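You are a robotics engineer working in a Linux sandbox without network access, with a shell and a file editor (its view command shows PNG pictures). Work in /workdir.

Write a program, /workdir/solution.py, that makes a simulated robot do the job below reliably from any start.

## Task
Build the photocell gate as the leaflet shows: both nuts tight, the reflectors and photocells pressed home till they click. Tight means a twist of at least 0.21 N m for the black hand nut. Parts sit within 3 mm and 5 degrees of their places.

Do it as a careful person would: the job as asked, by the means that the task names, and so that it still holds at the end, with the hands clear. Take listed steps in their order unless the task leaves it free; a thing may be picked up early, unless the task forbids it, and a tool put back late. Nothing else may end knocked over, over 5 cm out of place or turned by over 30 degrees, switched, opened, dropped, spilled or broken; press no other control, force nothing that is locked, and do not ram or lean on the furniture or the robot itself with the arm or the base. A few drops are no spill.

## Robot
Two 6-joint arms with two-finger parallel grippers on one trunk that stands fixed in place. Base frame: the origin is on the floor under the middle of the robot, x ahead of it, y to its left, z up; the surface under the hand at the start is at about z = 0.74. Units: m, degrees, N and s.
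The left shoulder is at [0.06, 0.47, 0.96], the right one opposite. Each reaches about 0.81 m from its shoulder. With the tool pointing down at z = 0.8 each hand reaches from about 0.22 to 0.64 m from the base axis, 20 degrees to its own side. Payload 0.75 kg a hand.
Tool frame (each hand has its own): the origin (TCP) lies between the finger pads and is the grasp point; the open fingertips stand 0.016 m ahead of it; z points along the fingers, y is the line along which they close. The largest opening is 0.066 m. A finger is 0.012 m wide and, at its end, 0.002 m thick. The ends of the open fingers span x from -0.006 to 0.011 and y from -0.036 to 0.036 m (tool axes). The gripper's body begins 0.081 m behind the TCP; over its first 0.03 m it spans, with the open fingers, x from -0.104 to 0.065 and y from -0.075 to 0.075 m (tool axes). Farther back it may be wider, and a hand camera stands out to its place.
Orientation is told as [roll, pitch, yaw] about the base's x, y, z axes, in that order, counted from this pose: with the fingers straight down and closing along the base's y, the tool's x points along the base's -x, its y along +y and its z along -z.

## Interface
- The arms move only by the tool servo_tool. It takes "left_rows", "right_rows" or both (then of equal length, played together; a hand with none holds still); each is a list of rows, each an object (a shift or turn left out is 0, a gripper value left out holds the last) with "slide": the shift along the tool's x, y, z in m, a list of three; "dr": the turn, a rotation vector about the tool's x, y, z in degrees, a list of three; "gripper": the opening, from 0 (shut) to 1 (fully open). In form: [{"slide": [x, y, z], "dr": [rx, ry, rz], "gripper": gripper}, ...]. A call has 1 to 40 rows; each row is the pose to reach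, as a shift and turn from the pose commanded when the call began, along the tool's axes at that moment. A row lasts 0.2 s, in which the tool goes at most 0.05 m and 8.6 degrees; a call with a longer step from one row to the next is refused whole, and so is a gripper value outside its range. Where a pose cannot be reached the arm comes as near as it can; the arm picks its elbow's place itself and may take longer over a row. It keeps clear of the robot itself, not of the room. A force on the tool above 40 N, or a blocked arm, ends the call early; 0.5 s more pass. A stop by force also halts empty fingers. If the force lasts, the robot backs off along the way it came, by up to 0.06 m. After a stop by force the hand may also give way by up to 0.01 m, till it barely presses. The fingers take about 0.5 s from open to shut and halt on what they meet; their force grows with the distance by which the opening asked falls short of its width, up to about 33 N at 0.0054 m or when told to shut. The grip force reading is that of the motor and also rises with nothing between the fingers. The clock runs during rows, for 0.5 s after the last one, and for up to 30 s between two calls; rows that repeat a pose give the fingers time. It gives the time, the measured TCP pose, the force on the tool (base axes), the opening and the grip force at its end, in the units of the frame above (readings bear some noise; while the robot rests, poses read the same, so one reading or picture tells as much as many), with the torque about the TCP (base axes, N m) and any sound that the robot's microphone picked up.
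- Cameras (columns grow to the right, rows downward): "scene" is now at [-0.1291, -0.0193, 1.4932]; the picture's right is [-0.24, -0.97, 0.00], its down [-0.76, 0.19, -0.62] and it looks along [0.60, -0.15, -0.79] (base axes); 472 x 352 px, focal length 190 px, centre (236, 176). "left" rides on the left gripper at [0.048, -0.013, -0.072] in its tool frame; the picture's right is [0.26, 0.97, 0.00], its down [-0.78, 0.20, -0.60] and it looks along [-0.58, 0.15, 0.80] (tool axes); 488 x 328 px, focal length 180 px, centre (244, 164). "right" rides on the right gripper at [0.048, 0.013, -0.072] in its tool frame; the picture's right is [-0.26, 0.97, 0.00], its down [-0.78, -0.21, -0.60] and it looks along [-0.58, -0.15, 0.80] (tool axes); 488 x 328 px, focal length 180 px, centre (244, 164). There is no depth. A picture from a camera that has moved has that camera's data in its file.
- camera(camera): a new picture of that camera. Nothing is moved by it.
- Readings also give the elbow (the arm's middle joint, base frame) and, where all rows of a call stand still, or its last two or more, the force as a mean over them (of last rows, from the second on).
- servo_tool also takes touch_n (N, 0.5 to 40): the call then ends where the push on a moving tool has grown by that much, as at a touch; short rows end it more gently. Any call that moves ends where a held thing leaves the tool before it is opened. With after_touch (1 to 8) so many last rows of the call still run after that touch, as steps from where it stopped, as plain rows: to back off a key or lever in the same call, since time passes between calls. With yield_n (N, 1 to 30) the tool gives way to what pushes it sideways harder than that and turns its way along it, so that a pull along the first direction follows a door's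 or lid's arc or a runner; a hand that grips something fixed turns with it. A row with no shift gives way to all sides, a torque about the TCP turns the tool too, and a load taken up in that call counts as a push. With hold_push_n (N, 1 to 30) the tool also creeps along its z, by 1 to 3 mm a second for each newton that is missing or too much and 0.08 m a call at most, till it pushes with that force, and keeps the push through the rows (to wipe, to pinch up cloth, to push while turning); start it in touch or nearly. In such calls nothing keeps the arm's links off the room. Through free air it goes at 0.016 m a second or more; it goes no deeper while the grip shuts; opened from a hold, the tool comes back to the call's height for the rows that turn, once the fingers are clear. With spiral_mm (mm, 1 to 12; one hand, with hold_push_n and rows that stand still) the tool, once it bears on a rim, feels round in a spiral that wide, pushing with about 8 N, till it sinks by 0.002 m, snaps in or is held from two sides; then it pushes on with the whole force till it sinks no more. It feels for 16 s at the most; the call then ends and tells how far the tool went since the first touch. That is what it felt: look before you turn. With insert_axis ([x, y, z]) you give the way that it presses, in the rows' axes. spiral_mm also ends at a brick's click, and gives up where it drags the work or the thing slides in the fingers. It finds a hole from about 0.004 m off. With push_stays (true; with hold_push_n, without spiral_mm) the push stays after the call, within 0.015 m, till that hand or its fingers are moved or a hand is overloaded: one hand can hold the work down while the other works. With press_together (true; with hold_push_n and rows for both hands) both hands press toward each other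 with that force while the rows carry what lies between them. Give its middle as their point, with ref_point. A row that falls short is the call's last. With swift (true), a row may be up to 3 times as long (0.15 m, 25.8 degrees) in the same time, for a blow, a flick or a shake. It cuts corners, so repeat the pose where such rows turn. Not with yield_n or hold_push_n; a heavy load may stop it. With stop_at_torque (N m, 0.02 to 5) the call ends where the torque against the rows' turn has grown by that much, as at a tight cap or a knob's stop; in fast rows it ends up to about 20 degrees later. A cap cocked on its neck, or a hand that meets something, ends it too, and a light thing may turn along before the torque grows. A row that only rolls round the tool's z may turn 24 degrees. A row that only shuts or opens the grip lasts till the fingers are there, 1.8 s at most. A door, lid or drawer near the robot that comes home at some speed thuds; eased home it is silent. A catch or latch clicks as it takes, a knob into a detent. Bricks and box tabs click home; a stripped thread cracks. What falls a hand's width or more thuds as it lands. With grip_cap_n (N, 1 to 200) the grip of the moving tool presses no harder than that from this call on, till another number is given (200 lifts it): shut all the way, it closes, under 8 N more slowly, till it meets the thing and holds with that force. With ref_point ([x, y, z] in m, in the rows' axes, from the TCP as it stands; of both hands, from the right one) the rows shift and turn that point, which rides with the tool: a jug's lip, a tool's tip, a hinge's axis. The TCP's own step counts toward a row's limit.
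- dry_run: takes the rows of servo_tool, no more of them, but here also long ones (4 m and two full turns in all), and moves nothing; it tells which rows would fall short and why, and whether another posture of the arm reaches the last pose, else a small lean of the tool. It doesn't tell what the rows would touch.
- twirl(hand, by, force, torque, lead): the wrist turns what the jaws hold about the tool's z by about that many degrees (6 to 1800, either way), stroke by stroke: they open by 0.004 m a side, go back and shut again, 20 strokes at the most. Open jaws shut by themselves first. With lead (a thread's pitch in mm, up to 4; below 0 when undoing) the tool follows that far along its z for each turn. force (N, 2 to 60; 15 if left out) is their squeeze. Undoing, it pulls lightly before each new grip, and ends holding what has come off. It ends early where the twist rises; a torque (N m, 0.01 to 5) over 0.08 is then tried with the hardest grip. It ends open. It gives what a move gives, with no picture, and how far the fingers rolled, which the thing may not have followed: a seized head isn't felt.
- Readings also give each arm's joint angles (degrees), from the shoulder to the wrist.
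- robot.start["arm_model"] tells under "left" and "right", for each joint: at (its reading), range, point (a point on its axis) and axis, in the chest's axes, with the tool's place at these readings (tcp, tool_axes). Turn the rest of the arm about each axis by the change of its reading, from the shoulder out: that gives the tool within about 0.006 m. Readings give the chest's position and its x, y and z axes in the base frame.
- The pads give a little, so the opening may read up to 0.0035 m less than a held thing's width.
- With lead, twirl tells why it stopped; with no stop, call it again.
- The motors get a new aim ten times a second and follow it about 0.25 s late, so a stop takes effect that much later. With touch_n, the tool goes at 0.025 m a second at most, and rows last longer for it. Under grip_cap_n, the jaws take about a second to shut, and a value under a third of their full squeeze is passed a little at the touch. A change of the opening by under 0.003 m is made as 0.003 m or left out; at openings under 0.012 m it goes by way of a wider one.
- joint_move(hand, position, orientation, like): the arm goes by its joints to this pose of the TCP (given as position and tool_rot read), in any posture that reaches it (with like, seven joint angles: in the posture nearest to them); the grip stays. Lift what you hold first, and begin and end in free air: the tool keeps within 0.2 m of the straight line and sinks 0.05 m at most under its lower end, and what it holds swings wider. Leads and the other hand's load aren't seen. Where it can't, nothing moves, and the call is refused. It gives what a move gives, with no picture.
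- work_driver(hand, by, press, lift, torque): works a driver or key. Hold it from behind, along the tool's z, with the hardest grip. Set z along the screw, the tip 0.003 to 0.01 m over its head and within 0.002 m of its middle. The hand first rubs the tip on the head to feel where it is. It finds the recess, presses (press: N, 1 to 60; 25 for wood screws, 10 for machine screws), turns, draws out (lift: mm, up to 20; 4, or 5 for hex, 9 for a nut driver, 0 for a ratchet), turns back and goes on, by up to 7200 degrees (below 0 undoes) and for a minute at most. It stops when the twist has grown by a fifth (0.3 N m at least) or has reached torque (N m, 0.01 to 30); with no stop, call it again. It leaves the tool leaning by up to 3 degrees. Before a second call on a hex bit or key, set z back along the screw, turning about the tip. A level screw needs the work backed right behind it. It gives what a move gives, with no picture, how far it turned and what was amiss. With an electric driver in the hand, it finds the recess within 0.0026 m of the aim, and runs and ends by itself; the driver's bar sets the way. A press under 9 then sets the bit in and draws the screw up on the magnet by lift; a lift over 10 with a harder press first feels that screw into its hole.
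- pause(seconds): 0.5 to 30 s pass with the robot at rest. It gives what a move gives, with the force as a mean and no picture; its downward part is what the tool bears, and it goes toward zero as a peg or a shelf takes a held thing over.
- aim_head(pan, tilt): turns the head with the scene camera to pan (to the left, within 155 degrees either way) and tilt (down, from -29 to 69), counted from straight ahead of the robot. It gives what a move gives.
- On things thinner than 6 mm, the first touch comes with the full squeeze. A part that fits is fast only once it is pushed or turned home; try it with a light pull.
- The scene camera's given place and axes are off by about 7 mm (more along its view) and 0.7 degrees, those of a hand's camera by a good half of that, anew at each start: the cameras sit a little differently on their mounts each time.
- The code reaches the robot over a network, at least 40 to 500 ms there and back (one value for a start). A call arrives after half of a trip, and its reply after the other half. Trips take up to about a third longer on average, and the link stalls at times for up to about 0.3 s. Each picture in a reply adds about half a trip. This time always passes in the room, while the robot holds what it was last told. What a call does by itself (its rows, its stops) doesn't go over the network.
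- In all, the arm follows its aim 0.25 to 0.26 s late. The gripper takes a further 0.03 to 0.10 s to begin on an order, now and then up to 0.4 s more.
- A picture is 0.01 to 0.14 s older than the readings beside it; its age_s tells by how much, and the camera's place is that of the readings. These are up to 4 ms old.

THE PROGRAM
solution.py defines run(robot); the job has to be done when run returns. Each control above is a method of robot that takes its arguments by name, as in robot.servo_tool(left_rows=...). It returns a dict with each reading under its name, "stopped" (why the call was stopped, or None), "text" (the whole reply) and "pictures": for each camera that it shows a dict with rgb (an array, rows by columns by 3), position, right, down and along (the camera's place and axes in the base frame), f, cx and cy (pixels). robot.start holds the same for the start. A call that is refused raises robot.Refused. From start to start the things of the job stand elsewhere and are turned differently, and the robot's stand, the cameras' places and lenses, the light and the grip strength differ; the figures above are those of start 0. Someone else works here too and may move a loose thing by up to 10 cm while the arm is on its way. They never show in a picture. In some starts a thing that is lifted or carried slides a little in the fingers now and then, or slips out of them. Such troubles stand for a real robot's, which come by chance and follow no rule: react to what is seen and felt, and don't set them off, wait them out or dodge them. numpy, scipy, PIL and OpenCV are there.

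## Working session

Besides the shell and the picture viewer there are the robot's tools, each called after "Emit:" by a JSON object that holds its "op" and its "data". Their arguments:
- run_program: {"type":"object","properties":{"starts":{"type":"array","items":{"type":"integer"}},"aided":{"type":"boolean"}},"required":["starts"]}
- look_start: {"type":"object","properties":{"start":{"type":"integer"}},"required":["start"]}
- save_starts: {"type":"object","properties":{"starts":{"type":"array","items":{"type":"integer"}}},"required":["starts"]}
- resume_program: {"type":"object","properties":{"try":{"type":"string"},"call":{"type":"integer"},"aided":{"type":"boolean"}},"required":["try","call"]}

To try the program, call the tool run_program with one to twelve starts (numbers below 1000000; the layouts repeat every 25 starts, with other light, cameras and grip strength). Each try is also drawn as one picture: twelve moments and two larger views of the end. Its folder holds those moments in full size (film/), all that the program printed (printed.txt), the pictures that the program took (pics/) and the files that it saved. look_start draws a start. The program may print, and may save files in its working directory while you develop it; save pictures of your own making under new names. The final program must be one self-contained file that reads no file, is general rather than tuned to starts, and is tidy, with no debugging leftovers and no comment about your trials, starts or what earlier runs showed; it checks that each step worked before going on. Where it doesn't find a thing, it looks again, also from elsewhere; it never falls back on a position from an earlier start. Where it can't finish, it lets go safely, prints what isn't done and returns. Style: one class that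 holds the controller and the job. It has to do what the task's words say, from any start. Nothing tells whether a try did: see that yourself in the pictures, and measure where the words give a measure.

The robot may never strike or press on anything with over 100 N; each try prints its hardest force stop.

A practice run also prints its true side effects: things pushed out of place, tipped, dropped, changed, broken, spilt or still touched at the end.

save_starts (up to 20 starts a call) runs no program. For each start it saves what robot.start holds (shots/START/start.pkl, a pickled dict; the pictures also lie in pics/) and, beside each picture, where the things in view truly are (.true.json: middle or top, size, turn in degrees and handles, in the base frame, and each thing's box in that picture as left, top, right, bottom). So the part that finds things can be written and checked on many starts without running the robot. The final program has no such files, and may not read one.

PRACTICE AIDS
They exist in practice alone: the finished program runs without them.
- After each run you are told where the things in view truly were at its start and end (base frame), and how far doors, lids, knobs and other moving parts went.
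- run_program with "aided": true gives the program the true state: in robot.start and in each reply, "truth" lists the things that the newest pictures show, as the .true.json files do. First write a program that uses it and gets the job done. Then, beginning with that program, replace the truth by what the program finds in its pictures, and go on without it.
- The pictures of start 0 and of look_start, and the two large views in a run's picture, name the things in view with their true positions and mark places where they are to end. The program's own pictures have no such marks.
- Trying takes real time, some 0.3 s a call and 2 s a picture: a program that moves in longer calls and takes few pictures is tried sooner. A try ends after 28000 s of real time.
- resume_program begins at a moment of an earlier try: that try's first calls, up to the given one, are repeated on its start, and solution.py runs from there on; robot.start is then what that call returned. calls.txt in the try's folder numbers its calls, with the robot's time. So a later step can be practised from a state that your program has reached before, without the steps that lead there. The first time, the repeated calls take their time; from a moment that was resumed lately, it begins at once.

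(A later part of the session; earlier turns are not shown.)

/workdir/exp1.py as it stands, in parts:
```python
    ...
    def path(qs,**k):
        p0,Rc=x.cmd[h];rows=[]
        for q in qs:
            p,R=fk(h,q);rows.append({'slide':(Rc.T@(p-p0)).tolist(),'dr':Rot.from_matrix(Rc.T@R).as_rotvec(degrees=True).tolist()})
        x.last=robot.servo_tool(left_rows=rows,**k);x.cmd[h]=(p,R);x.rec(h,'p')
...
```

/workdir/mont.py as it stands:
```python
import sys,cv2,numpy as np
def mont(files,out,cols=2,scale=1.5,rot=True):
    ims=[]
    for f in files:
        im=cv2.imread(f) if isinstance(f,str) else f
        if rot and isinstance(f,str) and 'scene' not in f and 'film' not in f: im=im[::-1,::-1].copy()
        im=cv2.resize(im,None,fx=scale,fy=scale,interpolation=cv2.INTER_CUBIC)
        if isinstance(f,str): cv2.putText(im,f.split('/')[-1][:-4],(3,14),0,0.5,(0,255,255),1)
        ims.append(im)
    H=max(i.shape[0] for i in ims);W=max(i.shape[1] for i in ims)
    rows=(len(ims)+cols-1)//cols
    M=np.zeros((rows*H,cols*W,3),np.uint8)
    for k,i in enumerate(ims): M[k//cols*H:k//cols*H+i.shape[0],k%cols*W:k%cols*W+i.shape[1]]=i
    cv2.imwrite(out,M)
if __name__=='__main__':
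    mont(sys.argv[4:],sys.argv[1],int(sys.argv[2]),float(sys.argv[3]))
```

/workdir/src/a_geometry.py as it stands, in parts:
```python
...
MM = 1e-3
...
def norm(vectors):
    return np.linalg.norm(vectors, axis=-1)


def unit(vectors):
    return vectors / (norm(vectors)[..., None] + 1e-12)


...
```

Emit:
{"op": "run_program", "data": {"starts": [1,3,5,8,10,11,12,17,19,21,23,24], "aided": true}}

```text
start 1: the program ran to its end; ended at 80 s after 46 calls; force stops 0; side effects: none; picture: runs/009_start1/film.png
truly, at the start (base frame, m): gate base middle [0.422, 0.052, 0.759], turned 20.0 degrees; gate post middle [0.56, 0.296, 0.816], turned -90.0 degrees; guide block middle [0.349, 0.241, 0.755], turned 87.0 degrees; gate post middle [0.56, 0.244, 0.816], turned -90.0 degrees; guide block middle [0.637, 0.348, 0.755], turned -159.0 degrees; cross bar middle [0.621, 0.037, 0.747], turned -82.0 degrees; black hand nut middle [0.417, -0.077, 0.748], turned 77.0 degrees; black hand nut middle [0.632, -0.378, 0.748], turned -100.0 degrees; barrel photocell middle [0.279, -0.337, 0.783], turned -83.0 degrees; reflector middle [0.712, -0.31, 0.747], turned 20.0 degrees; barrel photocell middle [0.374, -0.136, 0.783], turned 121.0 degrees; reflector middle [0.256, -0.17, 0.747], turned 51.0 degrees; barrel photocell middle [0.661, -0.349, 0.753], turned 92.0 degrees; reflector middle [0.473, -0.307, 0.747], turned 8.0 degrees
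truly, at the end (base frame, m): gate base middle [0.422, 0.052, 0.759], turned 20.0 degrees; gate post middle [0.56, 0.296, 0.816], turned -90.0 degrees; guide block middle [0.349, 0.241, 0.755], turned 87.0 degrees; gate post middle [0.56, 0.244, 0.816], turned -90.0 degrees; guide block middle [0.637, 0.348, 0.755], turned -159.0 degrees; cross bar middle [0.621, 0.037, 0.747], turned -82.0 degrees; black hand nut middle [0.417, -0.077, 0.748], turned 77.0 degrees; black hand nut middle [0.632, -0.378, 0.748], turned -100.0 degrees; barrel photocell middle [0.279, -0.337, 0.783], turned -83.0 degrees; reflector middle [0.712, -0.31, 0.747], turned 20.0 degrees; barrel photocell middle [0.374, -0.136, 0.783], turned 121.0 degrees; reflector middle [0.256, -0.17, 0.747], turned 51.0 degrees; barrel photocell middle [0.661, -0.349, 0.753], turned 92.0 degrees; reflector middle [0.473, -0.307, 0.747], turned 8.0 degrees

start 3: the program ran to its end; ended at 74 s after 46 calls; force stops 0; side effects: none; picture: runs/009_start3/film.png
truly, at the start (base frame, m): gate base middle [0.41, 0.052, 0.759], turned -3.0 degrees; gate post middle [0.56, 0.296, 0.816], turned -90.0 degrees; guide block middle [0.262, 0.256, 0.755], turned -24.0 degrees; gate post middle [0.56, 0.244, 0.816], turned -90.0 degrees; guide block middle [0.485, 0.165, 0.755], turned -11.0 degrees; cross bar middle [0.61, 0.059, 0.747], turned -81.0 degrees; black hand nut middle [0.529, -0.119, 0.748], turned 174.0 degrees; black hand nut middle [0.703, -0.182, 0.748], turned 120.0 degrees; barrel photocell middle [0.387, -0.217, 0.783], turned -116.0 degrees; reflector middle [0.445, -0.137, 0.747], turned 144.0 degrees; barrel photocell middle [0.538, -0.043, 0.783], turned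 -89.0 degrees; reflector middle [0.367, -0.281, 0.747], turned 156.0 degrees; barrel photocell middle [0.527, -0.251, 0.783], turned -87.0 degrees; reflector middle [0.53, -0.301, 0.747], turned -128.0 degrees
truly, at the end (base frame, m): gate base middle [0.41, 0.052, 0.759], turned -3.0 degrees; gate post middle [0.56, 0.296, 0.816], turned -90.0 degrees; guide block middle [0.262, 0.256, 0.755], turned -24.0 degrees; gate post middle [0.56, 0.244, 0.816], turned -90.0 degrees; guide block middle [0.485, 0.165, 0.755], turned -11.0 degrees; cross bar middle [0.61, 0.059, 0.747], turned -81.0 degrees; black hand nut middle [0.529, -0.119, 0.748], turned 174.0 degrees; black hand nut middle [0.703, -0.182, 0.748], turned 120.0 degrees; barrel photocell middle [0.387, -0.217, 0.783], turned -116.0 degrees; reflector middle [0.445, -0.137, 0.747], turned 144.0 degrees; barrel photocell middle [0.538, -0.043, 0.783], turned -89.0 degrees; reflector middle [0.367, -0.281, 0.747], turned 156.0 degrees; barrel photocell middle [0.527, -0.251, 0.783], turned -87.0 degrees; reflector middle [0.53, -0.301, 0.747], turned -128.0 degrees

start 5: the program ran to its end; ended at 102 s after 50 calls; force stops 0; side effects: none; picture: runs/009_start5/film.png
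truly, at the start (base frame, m): gate base middle [0.488, 0.024, 0.759], turned -95.0 degrees; gate post middle [0.56, 0.296, 0.816], turned -90.0 degrees; guide block middle [0.546, 0.395, 0.755], turned -52.0 degrees; gate post middle [0.56, 0.244, 0.816], turned -90.0 degrees; guide block middle [0.337, -0.026, 0.755], turned 42.0 degrees; cross bar middle [0.376, 0.27, 0.747], turned -26.0 degrees; black hand nut middle [0.292, -0.258, 0.748], turned -164.0 degrees; black hand nut middle [0.465, -0.298, 0.748], turned 61.0 degrees; barrel photocell middle [0.604, -0.03, 0.783], turned -62.0 degrees; reflector middle [0.513, -0.211, 0.747], turned 101.0 degrees; barrel photocell middle [0.589, 0.096, 0.783], turned 71.0 degrees; reflector middle [0.394, -0.229, 0.747], turned 148.0 degrees; barrel photocell middle [0.382, -0.146, 0.783], turned -151.0 degrees; reflector middle [0.575, -0.085, 0.747], turned -177.0 degrees
truly, at the end (base frame, m): gate base middle [0.488, 0.024, 0.759], turned -95.0 degrees; gate post middle [0.56, 0.296, 0.816], turned -90.0 degrees; guide block middle [0.546, 0.395, 0.755], turned -52.0 degrees; gate post middle [0.56, 0.244, 0.816], turned -90.0 degrees; guide block middle [0.337, -0.026, 0.755], turned 42.0 degrees; cross bar middle [0.376, 0.27, 0.747], turned -26.0 degrees; black hand nut middle [0.292, -0.258, 0.748], turned -164.0 degrees; black hand nut middle [0.465, -0.298, 0.748], turned 61.0 degrees; barrel photocell middle [0.604, -0.03, 0.783], turned -62.0 degrees; barrel photocell middle [0.589, 0.096, 0.783], turned 71.0 degrees; reflector middle [0.394, -0.229, 0.747], turned 148.0 degrees; barrel photocell middle [0.382, -0.146, 0.783], turned -151.0 degrees

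start 8: the program ran to its end; ended at 104 s after 54 calls; force stops 0; side effects: none; picture: runs/009_start8/film.png
truly, at the start (base frame, m): gate base middle [0.49, 0.034, 0.759], turned -88.0 degrees; gate post middle [0.56, 0.296, 0.816], turned -90.0 degrees; guide block middle [0.48, 0.356, 0.755], turned 68.0 degrees; gate post middle [0.56, 0.244, 0.816], turned -90.0 degrees; guide block middle [0.664, 0.351, 0.755], turned 132.0 degrees; cross bar middle [0.586, 0.059, 0.747], turned -87.0 degrees; black hand nut middle [0.366, 0.086, 0.748], turned -26.0 degrees; black hand nut middle [0.615, -0.379, 0.748], turned 64.0 degrees; barrel photocell middle [0.382, -0.024, 0.783], turned 112.0 degrees; reflector middle [0.345, -0.207, 0.747], turned 169.0 degrees; barrel photocell middle [0.557, -0.253, 0.785], turned -104.0 degrees; reflector middle [0.322, -0.381, 0.747], turned -27.0 degrees; barrel photocell middle [0.258, -0.132, 0.783], turned 173.0 degrees; reflector middle [0.412, -0.222, 0.747], turned -129.0 degrees
truly, at the end (base frame, m): gate base middle [0.49, 0.034, 0.759], turned -88.0 degrees; gate post middle [0.56, 0.296, 0.816], turned -90.0 degrees; guide block middle [0.48, 0.356, 0.755], turned 68.0 degrees; gate post middle [0.56, 0.244, 0.816], turned -90.0 degrees; guide block middle [0.664, 0.351, 0.755], turned 132.0 degrees; cross bar middle [0.586, 0.059, 0.747], turned -87.0 degrees; black hand nut middle [0.366, 0.086, 0.748], turned -26.0 degrees; black hand nut middle [0.615, -0.379, 0.748], turned 64.0 degrees; barrel photocell middle [0.382, -0.024, 0.783], turned 112.0 degrees; reflector middle [0.345, -0.207, 0.747], turned 169.0 degrees; barrel photocell middle [0.557, -0.253, 0.785], turned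 -104.0 degrees; reflector middle [0.322, -0.381, 0.747], turned -27.0 degrees; barrel photocell middle [0.258, -0.132, 0.783], turned 173.0 degrees; reflector middle [0.412, -0.222, 0.747], turned -129.0 degrees

start 10: the program ran to its end; ended at 78 s after 44 calls; force stops 0; side effects: none; picture: runs/009_start10/film.png
truly, at the start (base frame, m): gate base middle [0.409, 0.305, 0.759], turned -91.0 degrees; gate post middle [0.56, 0.296, 0.816], turned -90.0 degrees; guide block middle [0.543, 0.404, 0.755], turned 14.0 degrees; gate post middle [0.56, 0.244, 0.816], turned -90.0 degrees; guide block middle [0.611, 0.107, 0.755], turned -137.0 degrees; cross bar middle [0.413, 0.012, 0.747], turned -98.0 degrees; black hand nut middle [0.604, -0.383, 0.748], turned -178.0 degrees; black hand nut middle [0.492, -0.032, 0.748], turned -95.0 degrees; barrel photocell middle [0.525, 0.023, 0.783], turned -156.0 degrees; reflector middle [0.747, -0.27, 0.747], turned -108.0 degrees; barrel photocell middle [0.658, -0.262, 0.783], turned 0.0 degrees; reflector middle [0.535, -0.199, 0.747], turned 86.0 degrees; barrel photocell middle [0.29, -0.282, 0.783], turned 137.0 degrees; reflector middle [0.28, -0.174, 0.747], turned -18.0 degrees; leaflet middle [0.797, 0.045, 0.873], turned -86.0 degrees
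truly, at the end (base frame, m): gate base middle [0.409, 0.305, 0.759], turned -91.0 degrees; gate post middle [0.56, 0.296, 0.816], turned -90.0 degrees; guide block middle [0.543, 0.404, 0.755], turned 14.0 degrees; gate post middle [0.56, 0.244, 0.816], turned -90.0 degrees; guide block middle [0.611, 0.107, 0.755], turned -137.0 degrees; cross bar middle [0.413, 0.012, 0.747], turned -98.0 degrees; black hand nut middle [0.604, -0.383, 0.748], turned -178.0 degrees; black hand nut middle [0.492, -0.032, 0.748], turned -95.0 degrees; barrel photocell middle [0.525, 0.023, 0.783], turned -156.0 degrees; reflector middle [0.747, -0.27, 0.747], turned -108.0 degrees; barrel photocell middle [0.658, -0.262, 0.783], turned 0.0 degrees; reflector middle [0.535, -0.199, 0.747], turned 86.0 degrees; barrel photocell middle [0.29, -0.282, 0.783], turned 137.0 degrees; reflector middle [0.28, -0.174, 0.747], turned -18.0 degrees

start 11: the program ran to its end; ended at 98 s after 54 calls; force stops 0; side effects: none; picture: runs/009_start11/film.png
truly, at the start (base frame, m): gate base middle [0.475, 0.045, 0.759], turned -88.0 degrees; gate post middle [0.56, 0.296, 0.816], turned -90.0 degrees; guide block middle [0.487, 0.239, 0.755], turned 149.0 degrees; gate post middle [0.56, 0.244, 0.816], turned -90.0 degrees; guide block middle [0.344, 0.157, 0.755], turned 114.0 degrees; cross bar middle [0.591, 0.072, 0.747], turned -98.0 degrees; black hand nut middle [0.376, -0.057, 0.748], turned -166.0 degrees; black hand nut middle [0.492, -0.205, 0.748], turned -122.0 degrees; barrel photocell middle [0.611, -0.14, 0.785], turned 149.0 degrees; reflector middle [0.534, -0.322, 0.747], turned 129.0 degrees; barrel photocell middle [0.421, -0.251, 0.783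], turned -168.0 degrees; reflector middle [0.336, -0.19, 0.747], turned -48.0 degrees; barrel photocell middle [0.552, -0.173, 0.783], turned 76.0 degrees; reflector middle [0.387, 0.054, 0.747], turned -50.0 degrees
truly, at the end (base frame, m): gate base middle [0.475, 0.045, 0.759], turned -88.0 degrees; gate post middle [0.56, 0.296, 0.816], turned -90.0 degrees; guide block middle [0.487, 0.239, 0.755], turned 149.0 degrees; gate post middle [0.56, 0.244, 0.816], turned -90.0 degrees; guide block middle [0.344, 0.157, 0.755], turned 114.0 degrees; cross bar middle [0.591, 0.072, 0.747], turned -98.0 degrees; black hand nut middle [0.376, -0.057, 0.748], turned -166.0 degrees; black hand nut middle [0.492, -0.205, 0.748], turned -122.0 degrees; barrel photocell middle [0.611, -0.14, 0.785], turned 149.0 degrees; reflector middle [0.534, -0.322, 0.747], turned 129.0 degrees; barrel photocell middle [0.421, -0.251, 0.783], turned -168.0 degrees; reflector middle [0.336, -0.19, 0.747], turned -48.0 degrees; barrel photocell middle [0.552, -0.173, 0.783], turned 76.0 degrees; reflector middle [0.387, 0.054, 0.747], turned -50.0 degrees

start 12: the program ran to its end; ended at 80 s after 50 calls; force stops 0; side effects: none; picture: runs/009_start12/film.png
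truly, at the start (base frame, m): gate base middle [0.392, 0.091, 0.759], turned -55.0 degrees; gate post middle [0.56, 0.296, 0.816], turned -90.0 degrees; guide block middle [0.629, 0.252, 0.755], turned 110.0 degrees; gate post middle [0.56, 0.244, 0.816], turned -90.0 degrees; guide block middle [0.562, 0.41, 0.755], turned 97.0 degrees; cross bar middle [0.58, 0.035, 0.747], turned -90.0 degrees; black hand nut middle [0.227, -0.122, 0.748], turned -126.0 degrees; black hand nut middle [0.311, -0.114, 0.748], turned -67.0 degrees; barrel photocell middle [0.459, -0.15, 0.783], turned -15.0 degrees; barrel photocell middle [0.294, -0.311, 0.783], turned -2.0 degrees; reflector middle [0.397, -0.089, 0.747], turned 77.0 degrees; barrel photocell middle [0.642, -0.032, 0.783], turned -105.0 degrees; reflector middle [0.635, -0.17, 0.747], turned -133.0 degrees
truly, at the end (base frame, m): gate base middle [0.392, 0.091, 0.759], turned -55.0 degrees; gate post middle [0.56, 0.296, 0.816], turned -90.0 degrees; guide block middle [0.629, 0.252, 0.755], turned 110.0 degrees; gate post middle [0.56, 0.244, 0.816], turned -90.0 degrees; guide block middle [0.562, 0.41, 0.755], turned 97.0 degrees; cross bar middle [0.58, 0.035, 0.747], turned -90.0 degrees; black hand nut middle [0.227, -0.122, 0.748], turned -126.0 degrees; black hand nut middle [0.311, -0.114, 0.748], turned -67.0 degrees; barrel photocell middle [0.459, -0.15, 0.783], turned -15.0 degrees; reflector middle [0.597, -0.389, 0.747], turned -111.0 degrees; barrel photocell middle [0.294, -0.311, 0.783], turned -2.0 degrees; reflector middle [0.397, -0.089, 0.747], turned 77.0 degrees; barrel photocell middle [0.642, -0.032, 0.783], turned -105.0 degrees

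start 17: the program ran to its end; ended at 95 s after 50 calls; force stops 0; side effects: none; picture: runs/009_start17/film.png
truly, at the start (base frame, m): gate base middle [0.418, -0.085, 0.759], turned -167.0 degrees; gate post middle [0.61, 0.296, 0.816], turned -90.0 degrees; guide block middle [0.485, 0.34, 0.755], turned 115.0 degrees; gate post middle [0.61, 0.244, 0.816], turned -90.0 degrees; guide block middle [0.467, 0.083, 0.755], turned 60.0 degrees; cross bar middle [0.636, 0.043, 0.747], turned -74.0 degrees; black hand nut middle [0.529, -0.277, 0.748], turned -131.0 degrees; black hand nut middle [0.582, -0.385, 0.748], turned -149.0 degrees; barrel photocell middle [0.778, -0.302, 0.783], turned -24.0 degrees; reflector middle [0.416, -0.272, 0.747], turned 86.0 degrees; barrel photocell middle [0.674, -0.38, 0.783], turned 150.0 degrees; reflector middle [0.58, -0.2, 0.747], turned 17.0 degrees; barrel photocell middle [0.672, -0.284, 0.783], turned -150.0 degrees; reflector middle [0.511, 0.178, 0.747], turned 11.0 degrees
truly, at the end (base frame, m): gate base middle [0.418, -0.085, 0.759], turned -167.0 degrees; gate post middle [0.61, 0.296, 0.816], turned -90.0 degrees; guide block middle [0.485, 0.34, 0.755], turned 115.0 degrees; gate post middle [0.61, 0.244, 0.816], turned -90.0 degrees; guide block middle [0.467, 0.083, 0.755], turned 60.0 degrees; cross bar middle [0.636, 0.043, 0.747], turned -74.0 degrees; black hand nut middle [0.529, -0.277, 0.748], turned -131.0 degrees; black hand nut middle [0.582, -0.385, 0.748], turned -149.0 degrees; barrel photocell middle [0.778, -0.302, 0.783], turned -24.0 degrees; reflector middle [0.416, -0.272, 0.747], turned 86.0 degrees; barrel photocell middle [0.674, -0.38, 0.783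], turned 150.0 degrees; barrel photocell middle [0.672, -0.284, 0.783], turned -150.0 degrees; reflector middle [0.511, 0.178, 0.747], turned 11.0 degrees

start 19: the program ran to its end; ended at 95 s after 54 calls; force stops 0; side effects: none; picture: runs/009_start19/film.png
truly, at the start (base frame, m): gate base middle [0.391, 0.102, 0.759], turned 178.0 degrees; gate post middle [0.56, 0.296, 0.816], turned -90.0 degrees; guide block middle [0.399, 0.217, 0.755], turned 73.0 degrees; gate post middle [0.56, 0.244, 0.816], turned -90.0 degrees; guide block middle [0.432, 0.307, 0.755], turned -43.0 degrees; cross bar middle [0.6, 0.053, 0.747], turned -106.0 degrees; black hand nut middle [0.419, -0.327, 0.748], turned -72.0 degrees; black hand nut middle [0.475, -0.231, 0.748], turned -34.0 degrees; barrel photocell middle [0.412, -0.017, 0.783], turned -102.0 degrees; barrel photocell middle [0.441, -0.1, 0.783], turned 14.0 degrees; reflector middle [0.354, 0.013, 0.747], turned -106.0 degrees; barrel photocell middle [0.628, -0.172, 0.783], turned 170.0 degrees; reflector middle [0.499, -0.343, 0.747], turned 4.0 degrees
truly, at the end (base frame, m): gate base middle [0.391, 0.102, 0.759], turned 178.0 degrees; gate post middle [0.56, 0.296, 0.816], turned -90.0 degrees; guide block middle [0.399, 0.217, 0.755], turned 73.0 degrees; gate post middle [0.56, 0.244, 0.816], turned -90.0 degrees; guide block middle [0.432, 0.307, 0.755], turned -43.0 degrees; cross bar middle [0.6, 0.053, 0.747], turned -106.0 degrees; black hand nut middle [0.419, -0.327, 0.748], turned -72.0 degrees; black hand nut middle [0.475, -0.231, 0.748], turned -34.0 degrees; barrel photocell middle [0.412, -0.017, 0.783], turned -102.0 degrees; reflector middle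 [0.5, -0.015, 0.747], turned 134.0 degrees; barrel photocell middle [0.441, -0.1, 0.783], turned 14.0 degrees; reflector middle [0.354, 0.013, 0.747], turned -106.0 degrees; barrel photocell middle [0.628, -0.172, 0.783], turned 170.0 degrees; reflector middle [0.499, -0.343, 0.747], turned 4.0 degrees

start 21: the program ran to its end; ended at 73 s after 46 calls; force stops 0; side effects: none; picture: runs/009_start21/film.png
truly, at the start (base frame, m): gate base middle [0.424, 0.091, 0.759], turned -10.0 degrees; gate post middle [0.56, 0.296, 0.816], turned -90.0 degrees; guide block middle [0.402, 0.278, 0.755], turned 100.0 degrees; gate post middle [0.56, 0.244, 0.816], turned -90.0 degrees; guide block middle [0.393, 0.374, 0.755], turned 32.0 degrees; cross bar middle [0.344, -0.241, 0.747], turned 80.0 degrees; black hand nut middle [0.639, -0.273, 0.748], turned 170.0 degrees; black hand nut middle [0.507, -0.134, 0.748], turned -119.0 degrees; barrel photocell middle [0.624, -0.026, 0.783], turned 118.0 degrees; reflector middle [0.458, -0.032, 0.747], turned 139.0 degrees; barrel photocell middle [0.415, -0.296, 0.783], turned -154.0 degrees; reflector middle [0.443, -0.366, 0.747], turned 86.0 degrees; barrel photocell middle [0.485, -0.191, 0.783], turned -13.0 degrees; reflector middle [0.428, -0.171, 0.747], turned 92.0 degrees; leaflet middle [0.798, -0.033, 0.873], turned -87.0 degrees
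truly, at the end (base frame, m): gate base middle [0.424, 0.091, 0.759], turned -10.0 degrees; gate post middle [0.56, 0.296, 0.816], turned -90.0 degrees; guide block middle [0.402, 0.278, 0.755], turned 100.0 degrees; gate post middle [0.56, 0.244, 0.816], turned -90.0 degrees; guide block middle [0.393, 0.374, 0.755], turned 32.0 degrees; cross bar middle [0.344, -0.241, 0.747], turned 80.0 degrees; black hand nut middle [0.507, -0.134, 0.748], turned -119.0 degrees; barrel photocell middle [0.624, -0.026, 0.783], turned 118.0 degrees; reflector middle [0.458, -0.032, 0.747], turned 139.0 degrees; barrel photocell middle [0.415, -0.296, 0.783], turned -154.0 degrees; reflector middle [0.443, -0.366, 0.747], turned 86.0 degrees; barrel photocell middle [0.485, -0.191, 0.783], turned -13.0 degrees; reflector middle [0.428, -0.171, 0.747], turned 92.0 degrees

start 23: the program ran to its end; ended at 74 s after 46 calls; force stops 0; side effects: none; picture: runs/009_start23/film.png
truly, at the start (base frame, m): gate base middle [0.383, 0.113, 0.759], turned 9.0 degrees; gate post middle [0.56, 0.296, 0.816], turned -90.0 degrees; guide block middle [0.591, 0.411, 0.755], turned -19.0 degrees; gate post middle [0.56, 0.244, 0.816], turned -90.0 degrees; guide block middle [0.266, 0.309, 0.755], turned -75.0 degrees; cross bar middle [0.576, 0.082, 0.747], turned -90.0 degrees; black hand nut middle [0.371, -0.094, 0.748], turned 167.0 degrees; black hand nut middle [0.667, -0.164, 0.748], turned -163.0 degrees; barrel photocell middle [0.631, 0.112, 0.783], turned -129.0 degrees; reflector middle [0.433, -0.352, 0.747], turned -37.0 degrees; barrel photocell middle [0.459, -0.262, 0.783], turned -110.0 degrees; reflector middle [0.476, -0.068, 0.747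], turned 120.0 degrees; barrel photocell middle [0.527, -0.22, 0.783], turned -105.0 degrees; reflector middle [0.528, -0.158, 0.747], turned -48.0 degrees
truly, at the end (base frame, m): gate base middle [0.383, 0.113, 0.759], turned 9.0 degrees; gate post middle [0.56, 0.296, 0.816], turned -90.0 degrees; guide block middle [0.591, 0.411, 0.755], turned -19.0 degrees; gate post middle [0.56, 0.244, 0.816], turned -90.0 degrees; guide block middle [0.266, 0.309, 0.755], turned -75.0 degrees; cross bar middle [0.576, 0.082, 0.747], turned -90.0 degrees; black hand nut middle [0.371, -0.094, 0.748], turned 167.0 degrees; black hand nut middle [0.667, -0.164, 0.748], turned -163.0 degrees; barrel photocell middle [0.631, 0.112, 0.783], turned -129.0 degrees; reflector middle [0.433, -0.352, 0.747], turned -37.0 degrees; barrel photocell middle [0.459, -0.262, 0.783], turned -110.0 degrees; reflector middle [0.476, -0.068, 0.747], turned 120.0 degrees; barrel photocell middle [0.527, -0.22, 0.783], turned -105.0 degrees; reflector middle [0.528, -0.158, 0.747], turned -48.0 degrees

start 24: the program ran to its end; ended at 97 s after 48 calls; force stops 0; side effects: none; picture: runs/009_start24/film.png
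truly, at the start (base frame, m): gate base middle [0.374, 0.275, 0.759], turned 177.0 degrees; gate post middle [0.56, 0.296, 0.816], turned -90.0 degrees; guide block middle [0.399, 0.398, 0.755], turned -28.0 degrees; gate post middle [0.56, 0.244, 0.816], turned -90.0 degrees; guide block middle [0.63, 0.307, 0.755], turned -166.0 degrees; cross bar middle [0.485, 0.106, 0.747], turned -168.0 degrees; black hand nut middle [0.459, -0.03, 0.748], turned 163.0 degrees; black hand nut middle [0.352, -0.206, 0.748], turned -140.0 degrees; barrel photocell middle [0.296, -0.206, 0.783], turned 179.0 degrees; reflector middle [0.491, -0.084, 0.747], turned 162.0 degrees; barrel photocell middle [0.535, -0.403, 0.783], turned 18.0 degrees; reflector middle [0.644, -0.261, 0.747], turned -104.0 degrees; barrel photocell middle [0.405, -0.094, 0.783], turned 18.0 degrees; reflector middle [0.354, -0.064, 0.747], turned -87.0 degrees
truly, at the end (base frame, m): gate base middle [0.374, 0.275, 0.759], turned 177.0 degrees; gate post middle [0.56, 0.296, 0.816], turned -90.0 degrees; guide block middle [0.399, 0.398, 0.755], turned -28.0 degrees; gate post middle [0.56, 0.244, 0.816], turned -90.0 degrees; guide block middle [0.63, 0.307, 0.755], turned -166.0 degrees; cross bar middle [0.485, 0.106, 0.747], turned -168.0 degrees; black hand nut middle [0.459, -0.03, 0.748], turned 163.0 degrees; black hand nut middle [0.352, -0.206, 0.748], turned -140.0 degrees; barrel photocell middle [0.296, -0.206, 0.783], turned 179.0 degrees; reflector middle [0.491, -0.084, 0.747], turned 162.0 degrees; barrel photocell middle [0.535, -0.403, 0.783], turned 18.0 degrees; barrel photocell middle [0.405, -0.094, 0.783], turned 18.0 degrees; reflector middle [0.354, -0.064, 0.747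], turned -87.0 degrees
```

```bash
ls /workdir/runs; du -sh /workdir/runs; df -h /workdir | tail -1
```

```text
002_start1
004_start9
005_start9
006_start15
007_start13
007_start14
007_start9
008_start9
009_start1
009_start10
009_start11
009_start12
009_start17
009_start19
009_start21
009_start23
009_start24
009_start3
009_start5
009_start8
290M	/workdir/runs
/dev/vda        252G  1.8G   80G   3% /
```

```bash
cd /workdir; python3 mont.py /tmp/m.png 4 1 $(ls runs/009_start11/pics/*.png | tail -n +4)
```

```text
(no output)
```

View /tmp/m.png

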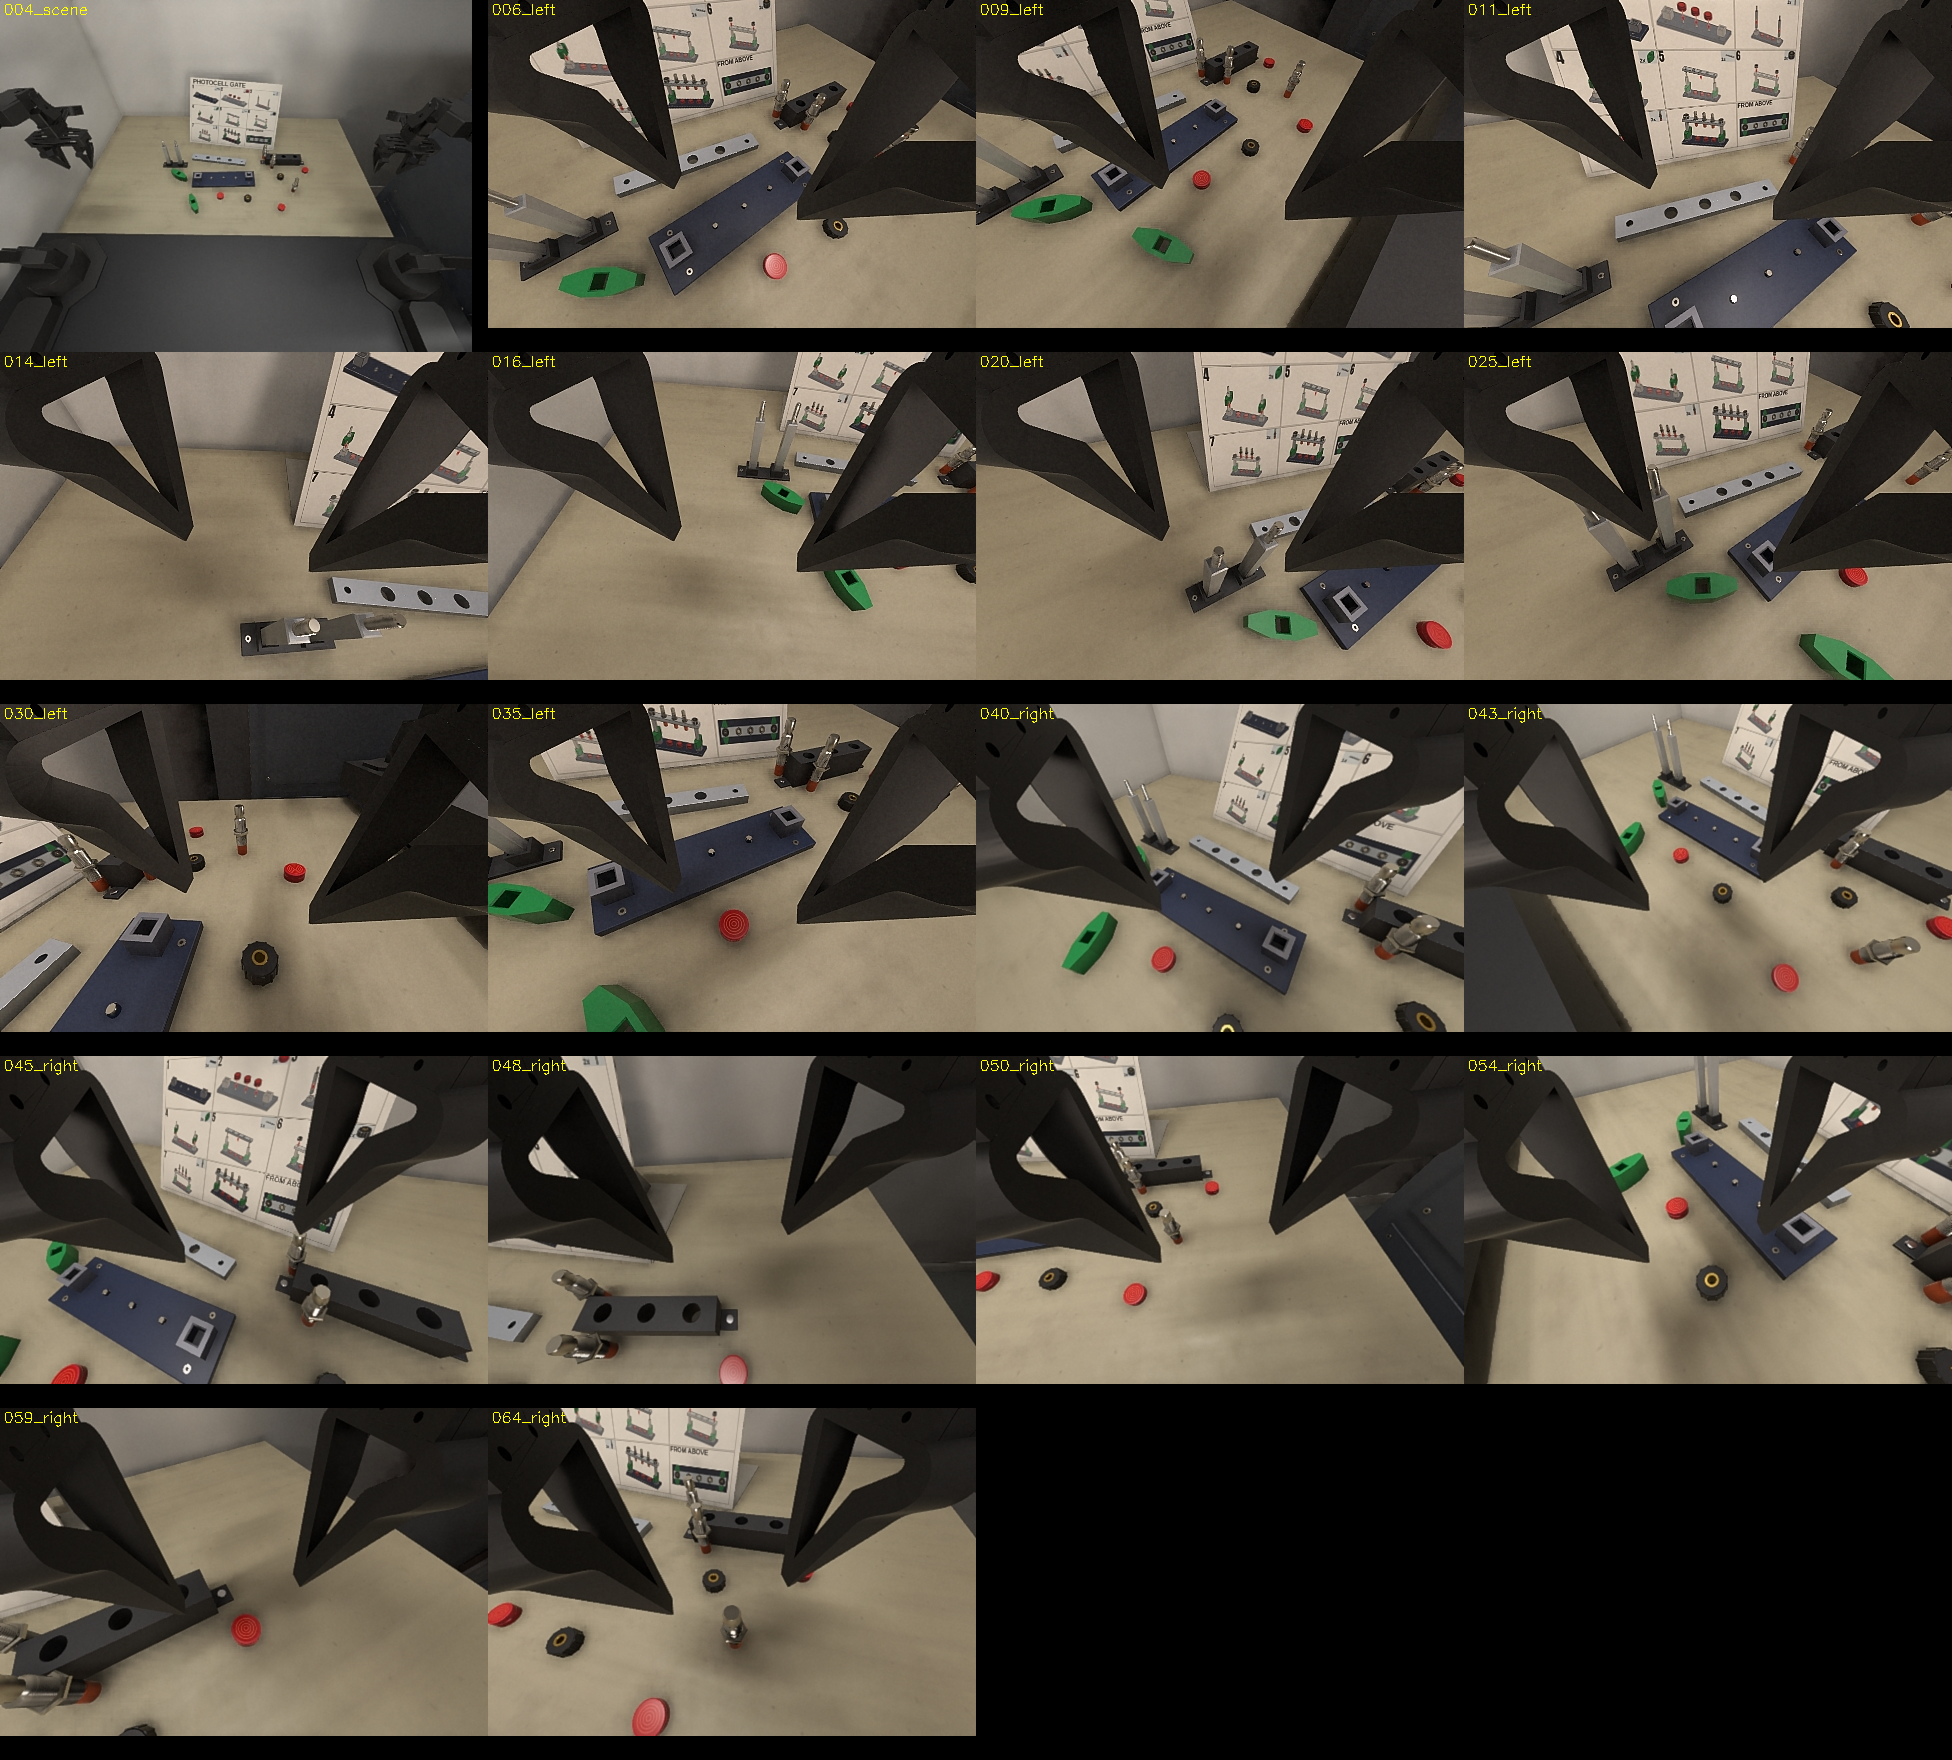

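```bash
cd /workdir; cat > an10.py <<'E'
import pickle,cv2,numpy as np,sys
from mont import mont
ims=[]
for s,k in((3,1),(19,8),(21,12),(5,14),(24,9)):
    _,L=pickle.load(open(f'runs/009_start{s}/log.pkl','rb'));e=[e for e in L if e['k']=='pic'][k]
    img=e['pic']['rgb'].astype(np.float32);lg=np.log(cv2.GaussianBlur(img,(0,0),.8)+8)
    t=np.median(lg[:110][lg[:110].mean(2)>np.percentile(lg[:110].mean(2),40)],0);n=lg-t
    u=n[...,0]-n[...,1];v=n[...,2]-n[...,1];l=n.mean(2)
    f=lambda a,s:cv2.applyColorMap(np.clip(128+a/s*128,0,255).astype(np.uint8),cv2.COLORMAP_JET)[::-1,::-1]
    ims+=[np.clip(np.exp(n)*150,0,255).astype(np.uint8)[::-1,::-1,::-1],f(u,.3),f(v,.3),f(l,1.5)];print(np.exp(t))
mont(ims,'/tmp/m.png',4,1)
E
python3 an10.py
```

```text
[122.71423 121.80606 106.16892]
[158.1036  142.61984 112.39175]
[174.68042 165.48143 135.4535 ]
[184.0315  175.26363 150.18896]
[182.653   170.46147 141.37677]
```

View /tmp/m.png

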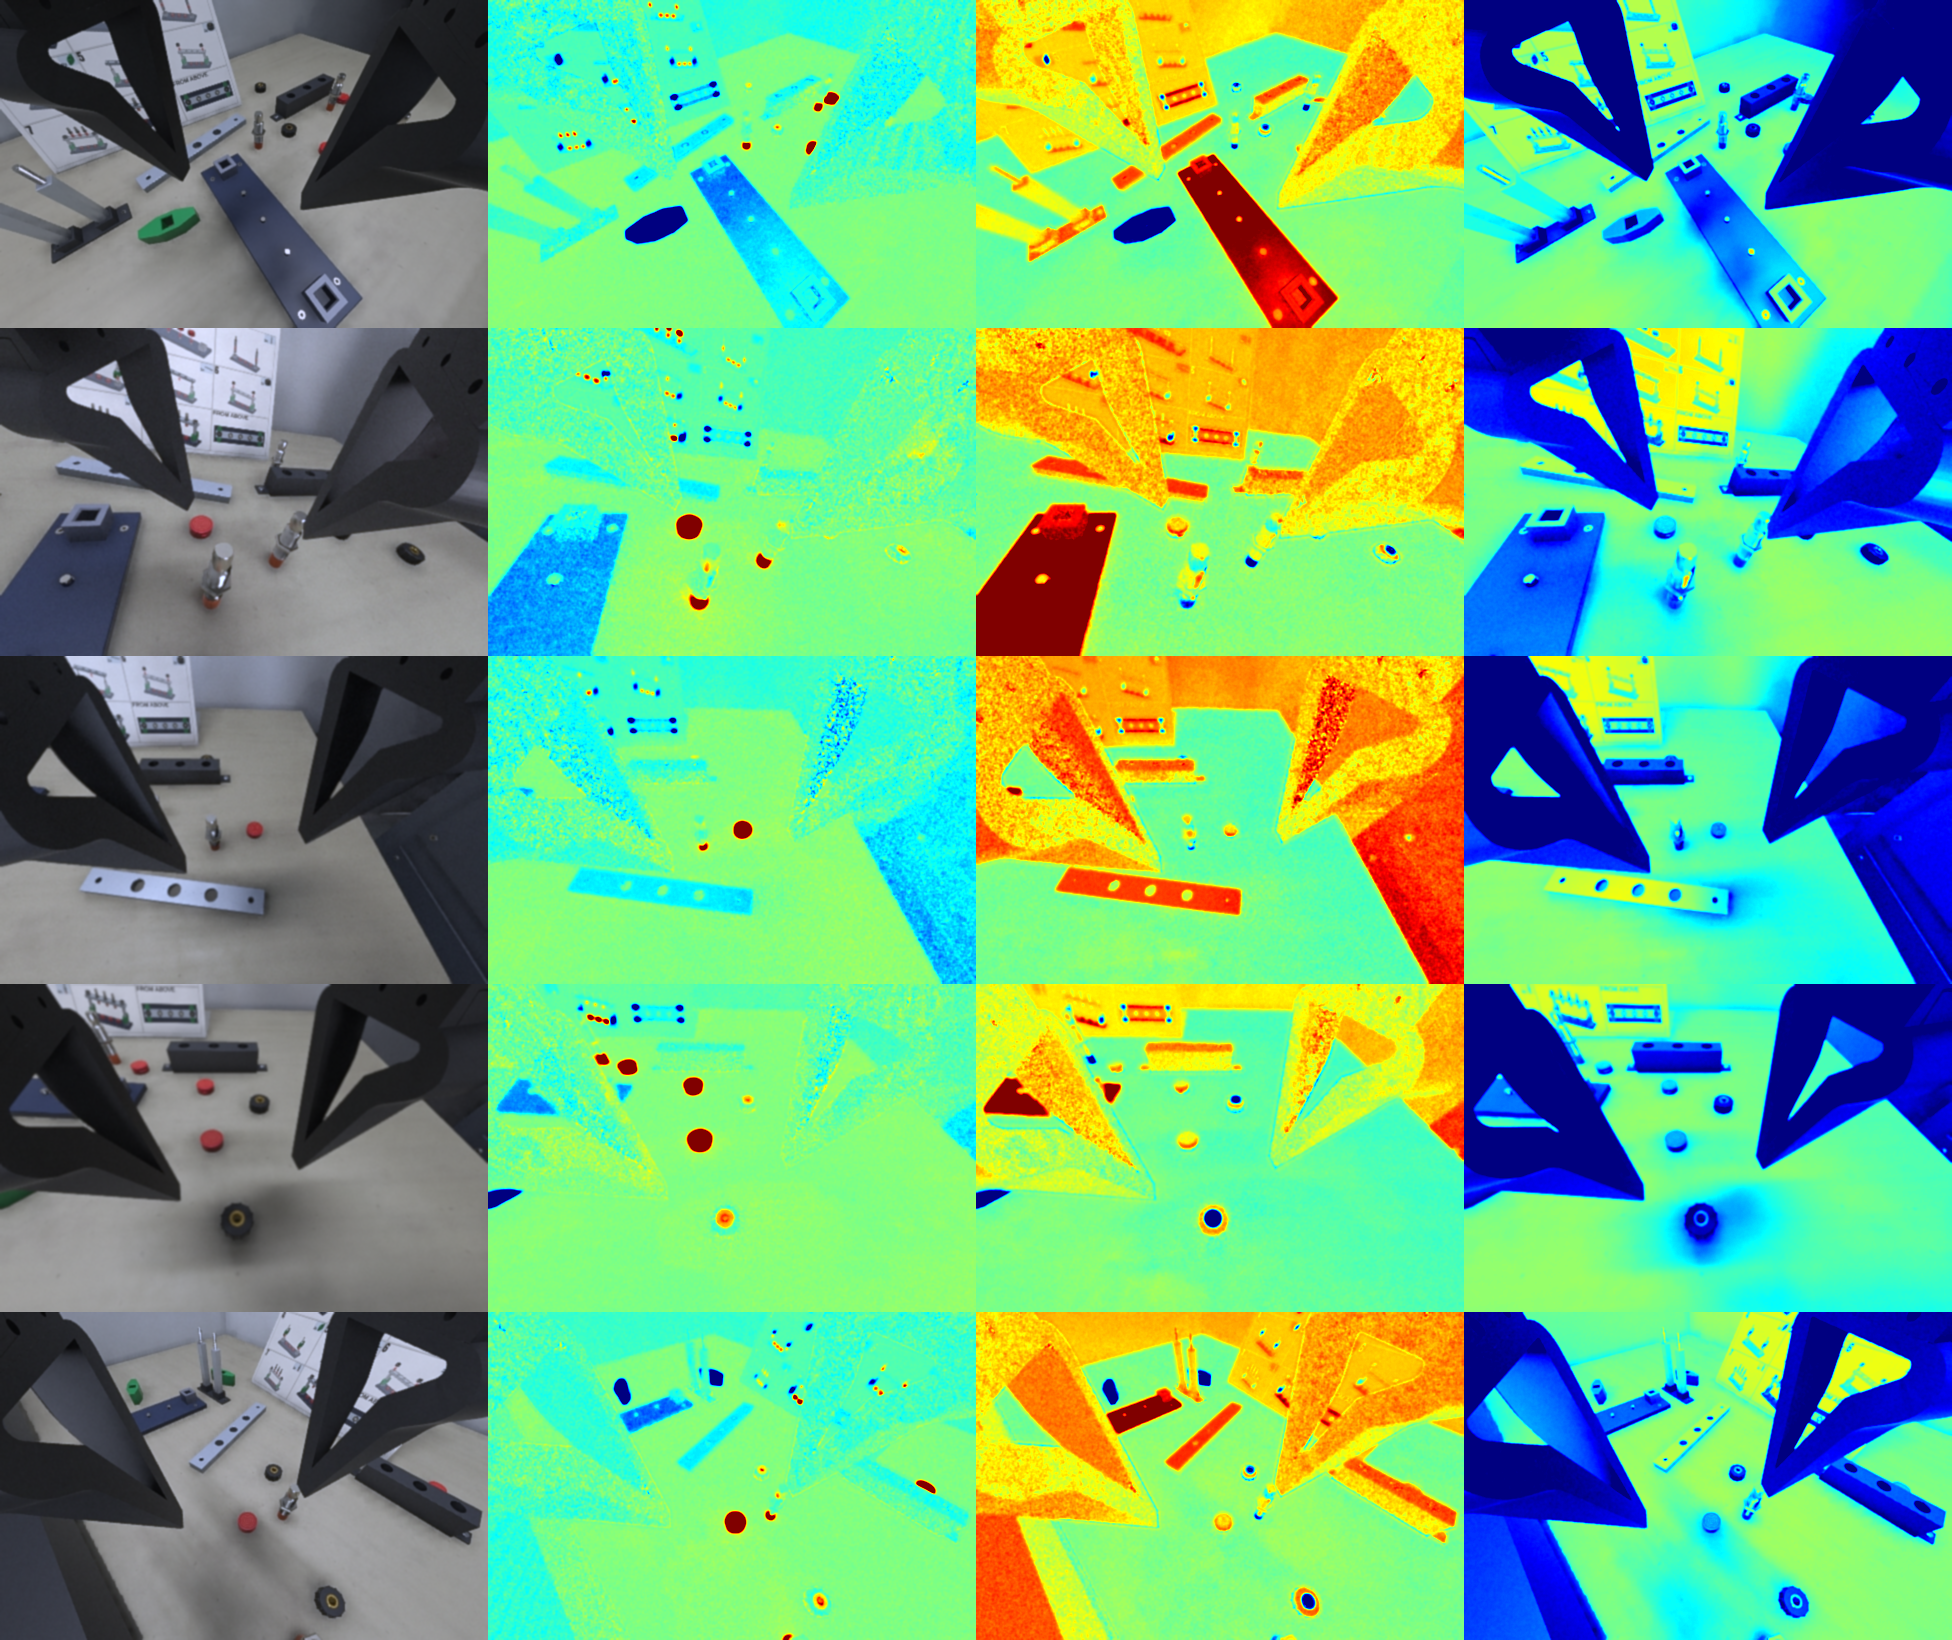

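```bash
cd /workdir; cat > src/b_models.py <<'E'
# ---------------------------------------------------------------- part models

RED, ORANGE, GREEN, BLUE, GREY, BLACK, CHROME = range(7)
MOST_FACES = 26


def box(length, width, x=0, y=0):
    return np.array([[1, 1], [-1, 1], [-1, -1], [1, -1]]) * [length / 2, width / 2] + [x, y]


def disc(diameter, x=0, y=0, corners=24):
    around = np.arange(corners) * 2 * np.pi / corners
    return np.c_[np.cos(around), np.sin(around)] * diameter / 2 + [x, y]


def prism(outline, bottom, top):
    return np.vstack([np.c_[outline, np.full(len(outline), height)] for height in (bottom, top)])


def model(solids, rims=(), step=2 * MM):
    """Edge samples and bounding planes of convex solids [(corners, colour)] with round or square marks on top."""
    samples, planes, corners = [], [], []

    def edge(start, end, face, other_face, crease, colour):
        length = norm(end - start)
        count = max(1, round(length / step + 0.013))
        samples.extend(np.r_[start + (end - start) * (k + 0.5) / count, unit(end - start), face, other_face,
                             length / count, crease, colour] for k in range(count))

    for points, colour in solids:
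        hull = ConvexHull(np.array(points) * MM)
        faces = np.unique(hull.equations.round(7), axis=0)
        planes.append(np.resize(faces, (MOST_FACES, 4)))
        corners.append(hull.points)
        for facet, neighbours in enumerate(hull.neighbors):
            for k, other in enumerate(neighbours):
                a, b = hull.equations[[facet, other], :3]
                if other > facet and a @ b < 0.9999:
                    edge(*hull.points[np.delete(hull.simplices[facet], k)], a, b, a @ b < 0.1, colour)
    for outline, height in rims:
        points = np.c_[outline, np.full(len(outline), height)] * MM
        for start, end in zip(points, np.roll(points, -1, 0)):
            edge(start, end, Z, np.cross(Z, unit(end - start)), 2, CHROME)
    samples = np.array(samples)
    points = np.vstack(corners)
    middles = np.array([c.mean(0) for c in corners])
    probes = np.vstack([points, samples[:, :3]])
    return Record(points=samples[:, :3], along=samples[:, 3:6], face=samples[:, 6:9], other_face=samples[:, 9:12],
                  length=samples[:, 12], crease=samples[:, 13], colour=samples[:, 14].astype(int),
                  planes=np.array(planes), corners=corners, middles=middles,
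                  radii=np.array([norm(c - m).max() for c, m in zip(corners, middles)]),
                  middle=(points.min(0) + points.max(0)) / 2, radius=norm(np.ptp(points, axis=0)) / 2,
                  probes=probes[np.unique(np.round(probes / (6 * MM)), axis=0, return_index=True)[1]])


E
cat > src/b_parts.py <<'E'
POST_PLACES, PEG_PLACES = (-108, 108), (-52, 0, 52)
BLOCK_OUTLINE = np.array([[14, 14.2], [6, 40], [-6, 40], [-14, 14.2]])
MODELS = {
    "base": model([(prism(box(270, 80), 0, 12), BLUE)]
                  + [(prism(box(30, 30, x), 12, 37.5), GREY) for x in POST_PLACES]
                  + [(prism(disc(7, x, corners=12), 12, 20), CHROME) for x in PEG_PLACES],
                  [(box(18.5, 18.5, x), 37.5) for x in POST_PLACES]
                  + [(disc(8, x, y, 12), 12.5) for x in POST_PLACES for y in (-28, 28)]),
    "reflector": model([(prism(disc(30), 0, 14), RED)]),
    "post": model([(prism(box(15, 15), 0, 113), GREY), (prism(disc(8, corners=12), 113, 143), CHROME)]),
    "block": model([(prism(np.vstack([BLOCK_OUTLINE, -BLOCK_OUTLINE]), 0, 30), GREEN)], [(box(17.2, 17.2), 30)]),
    "bar": model([(prism(box(252, 32), 0, 15), GREY)],
                 [(disc(8.7, x, corners=12), 15) for x in POST_PLACES] + [(disc(18.6, x), 15) for x in PEG_PLACES]),
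    "nut": model([(prism(disc(29.5), 0, 17), BLACK)], [(disc(14), 17)]),
    "photocell": model([(prism(disc(16.5), 0, 14), ORANGE), (prism(disc(18), 14, 64), CHROME),
                        (prism(disc(23.5), 36, 40), CHROME), (prism(disc(10), 64, 71), CHROME),
                        (prism(disc(15), 71, 85), CHROME)]),
    "rack": model([(prism(box(150, 34), 0, 36), BLACK), (prism(box(178, 18), 0, 3), BLACK)],
                  [(disc(19, x), 36) for x in (-50, 0, 50)]),
    "stand": model([(prism(box(108, 26), 0, 3), BLACK)] + [(prism(box(24, 24, x), 3, 20), BLACK) for x in (-26, 26)]),
    "leaflet": model([([[x, y, z] for x in (-210, 210) for y, z in ((0, 0), (96, 265), (190, 0))], GREY)], step=8 * MM),
}
FINGER = model([([[8.8, 0, 16.3], [-1.2, 0, 16.1], [8.8, 1, 16.3], [-1.2, 1, 16.1], [20.3, 5, -40], [20.8, 24, -39],
                  [-21, 0, -52], [-19, 25, -58], [20.3, 6, -60], [20.3, 25, -60]], BLACK),
                ([[x, y, z] for y in (5, 26) for x, z in
                  ((21, -38), (26, -43.5), (28, -49.5), (26, -56.5), (21, -85), (-26, -85), (-22, -52))], BLACK)])
FINGER_CORNERS = np.array([[8.4, 0.63, 17.7], [-1.24, 0.02, 16.09], [20.72, 28.04, -43.75], [-24.53, 6.52, -48.38]]) * MM


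E
cat > /tmp/v.py <<'E'
import pickle,cv2,numpy as np,sys
sys.path.insert(0,'/workdir')
from mont import mont
import glob
def crop(f,x,y,w,h,s):
    im=cv2.imread(f)[::-1,::-1][y:y+h,x:x+w];return cv2.resize(im,None,fx=s,fy=s,interpolation=cv2.INTER_CUBIC)
P='/workdir/runs/009_start11/pics/'
mont([crop(P+'020_left.png',190,150,160,130,5),crop(P+'006_left.png',0,170,160,130,5),crop('/workdir/runs/005_start9/pics/052_right.png',140,135,160,130,5),crop(P+'011_left.png',0,198,160,130,5)],'/tmp/m.png',2,1)
E
python3 /tmp/v.py
```

```text
(no output)
```

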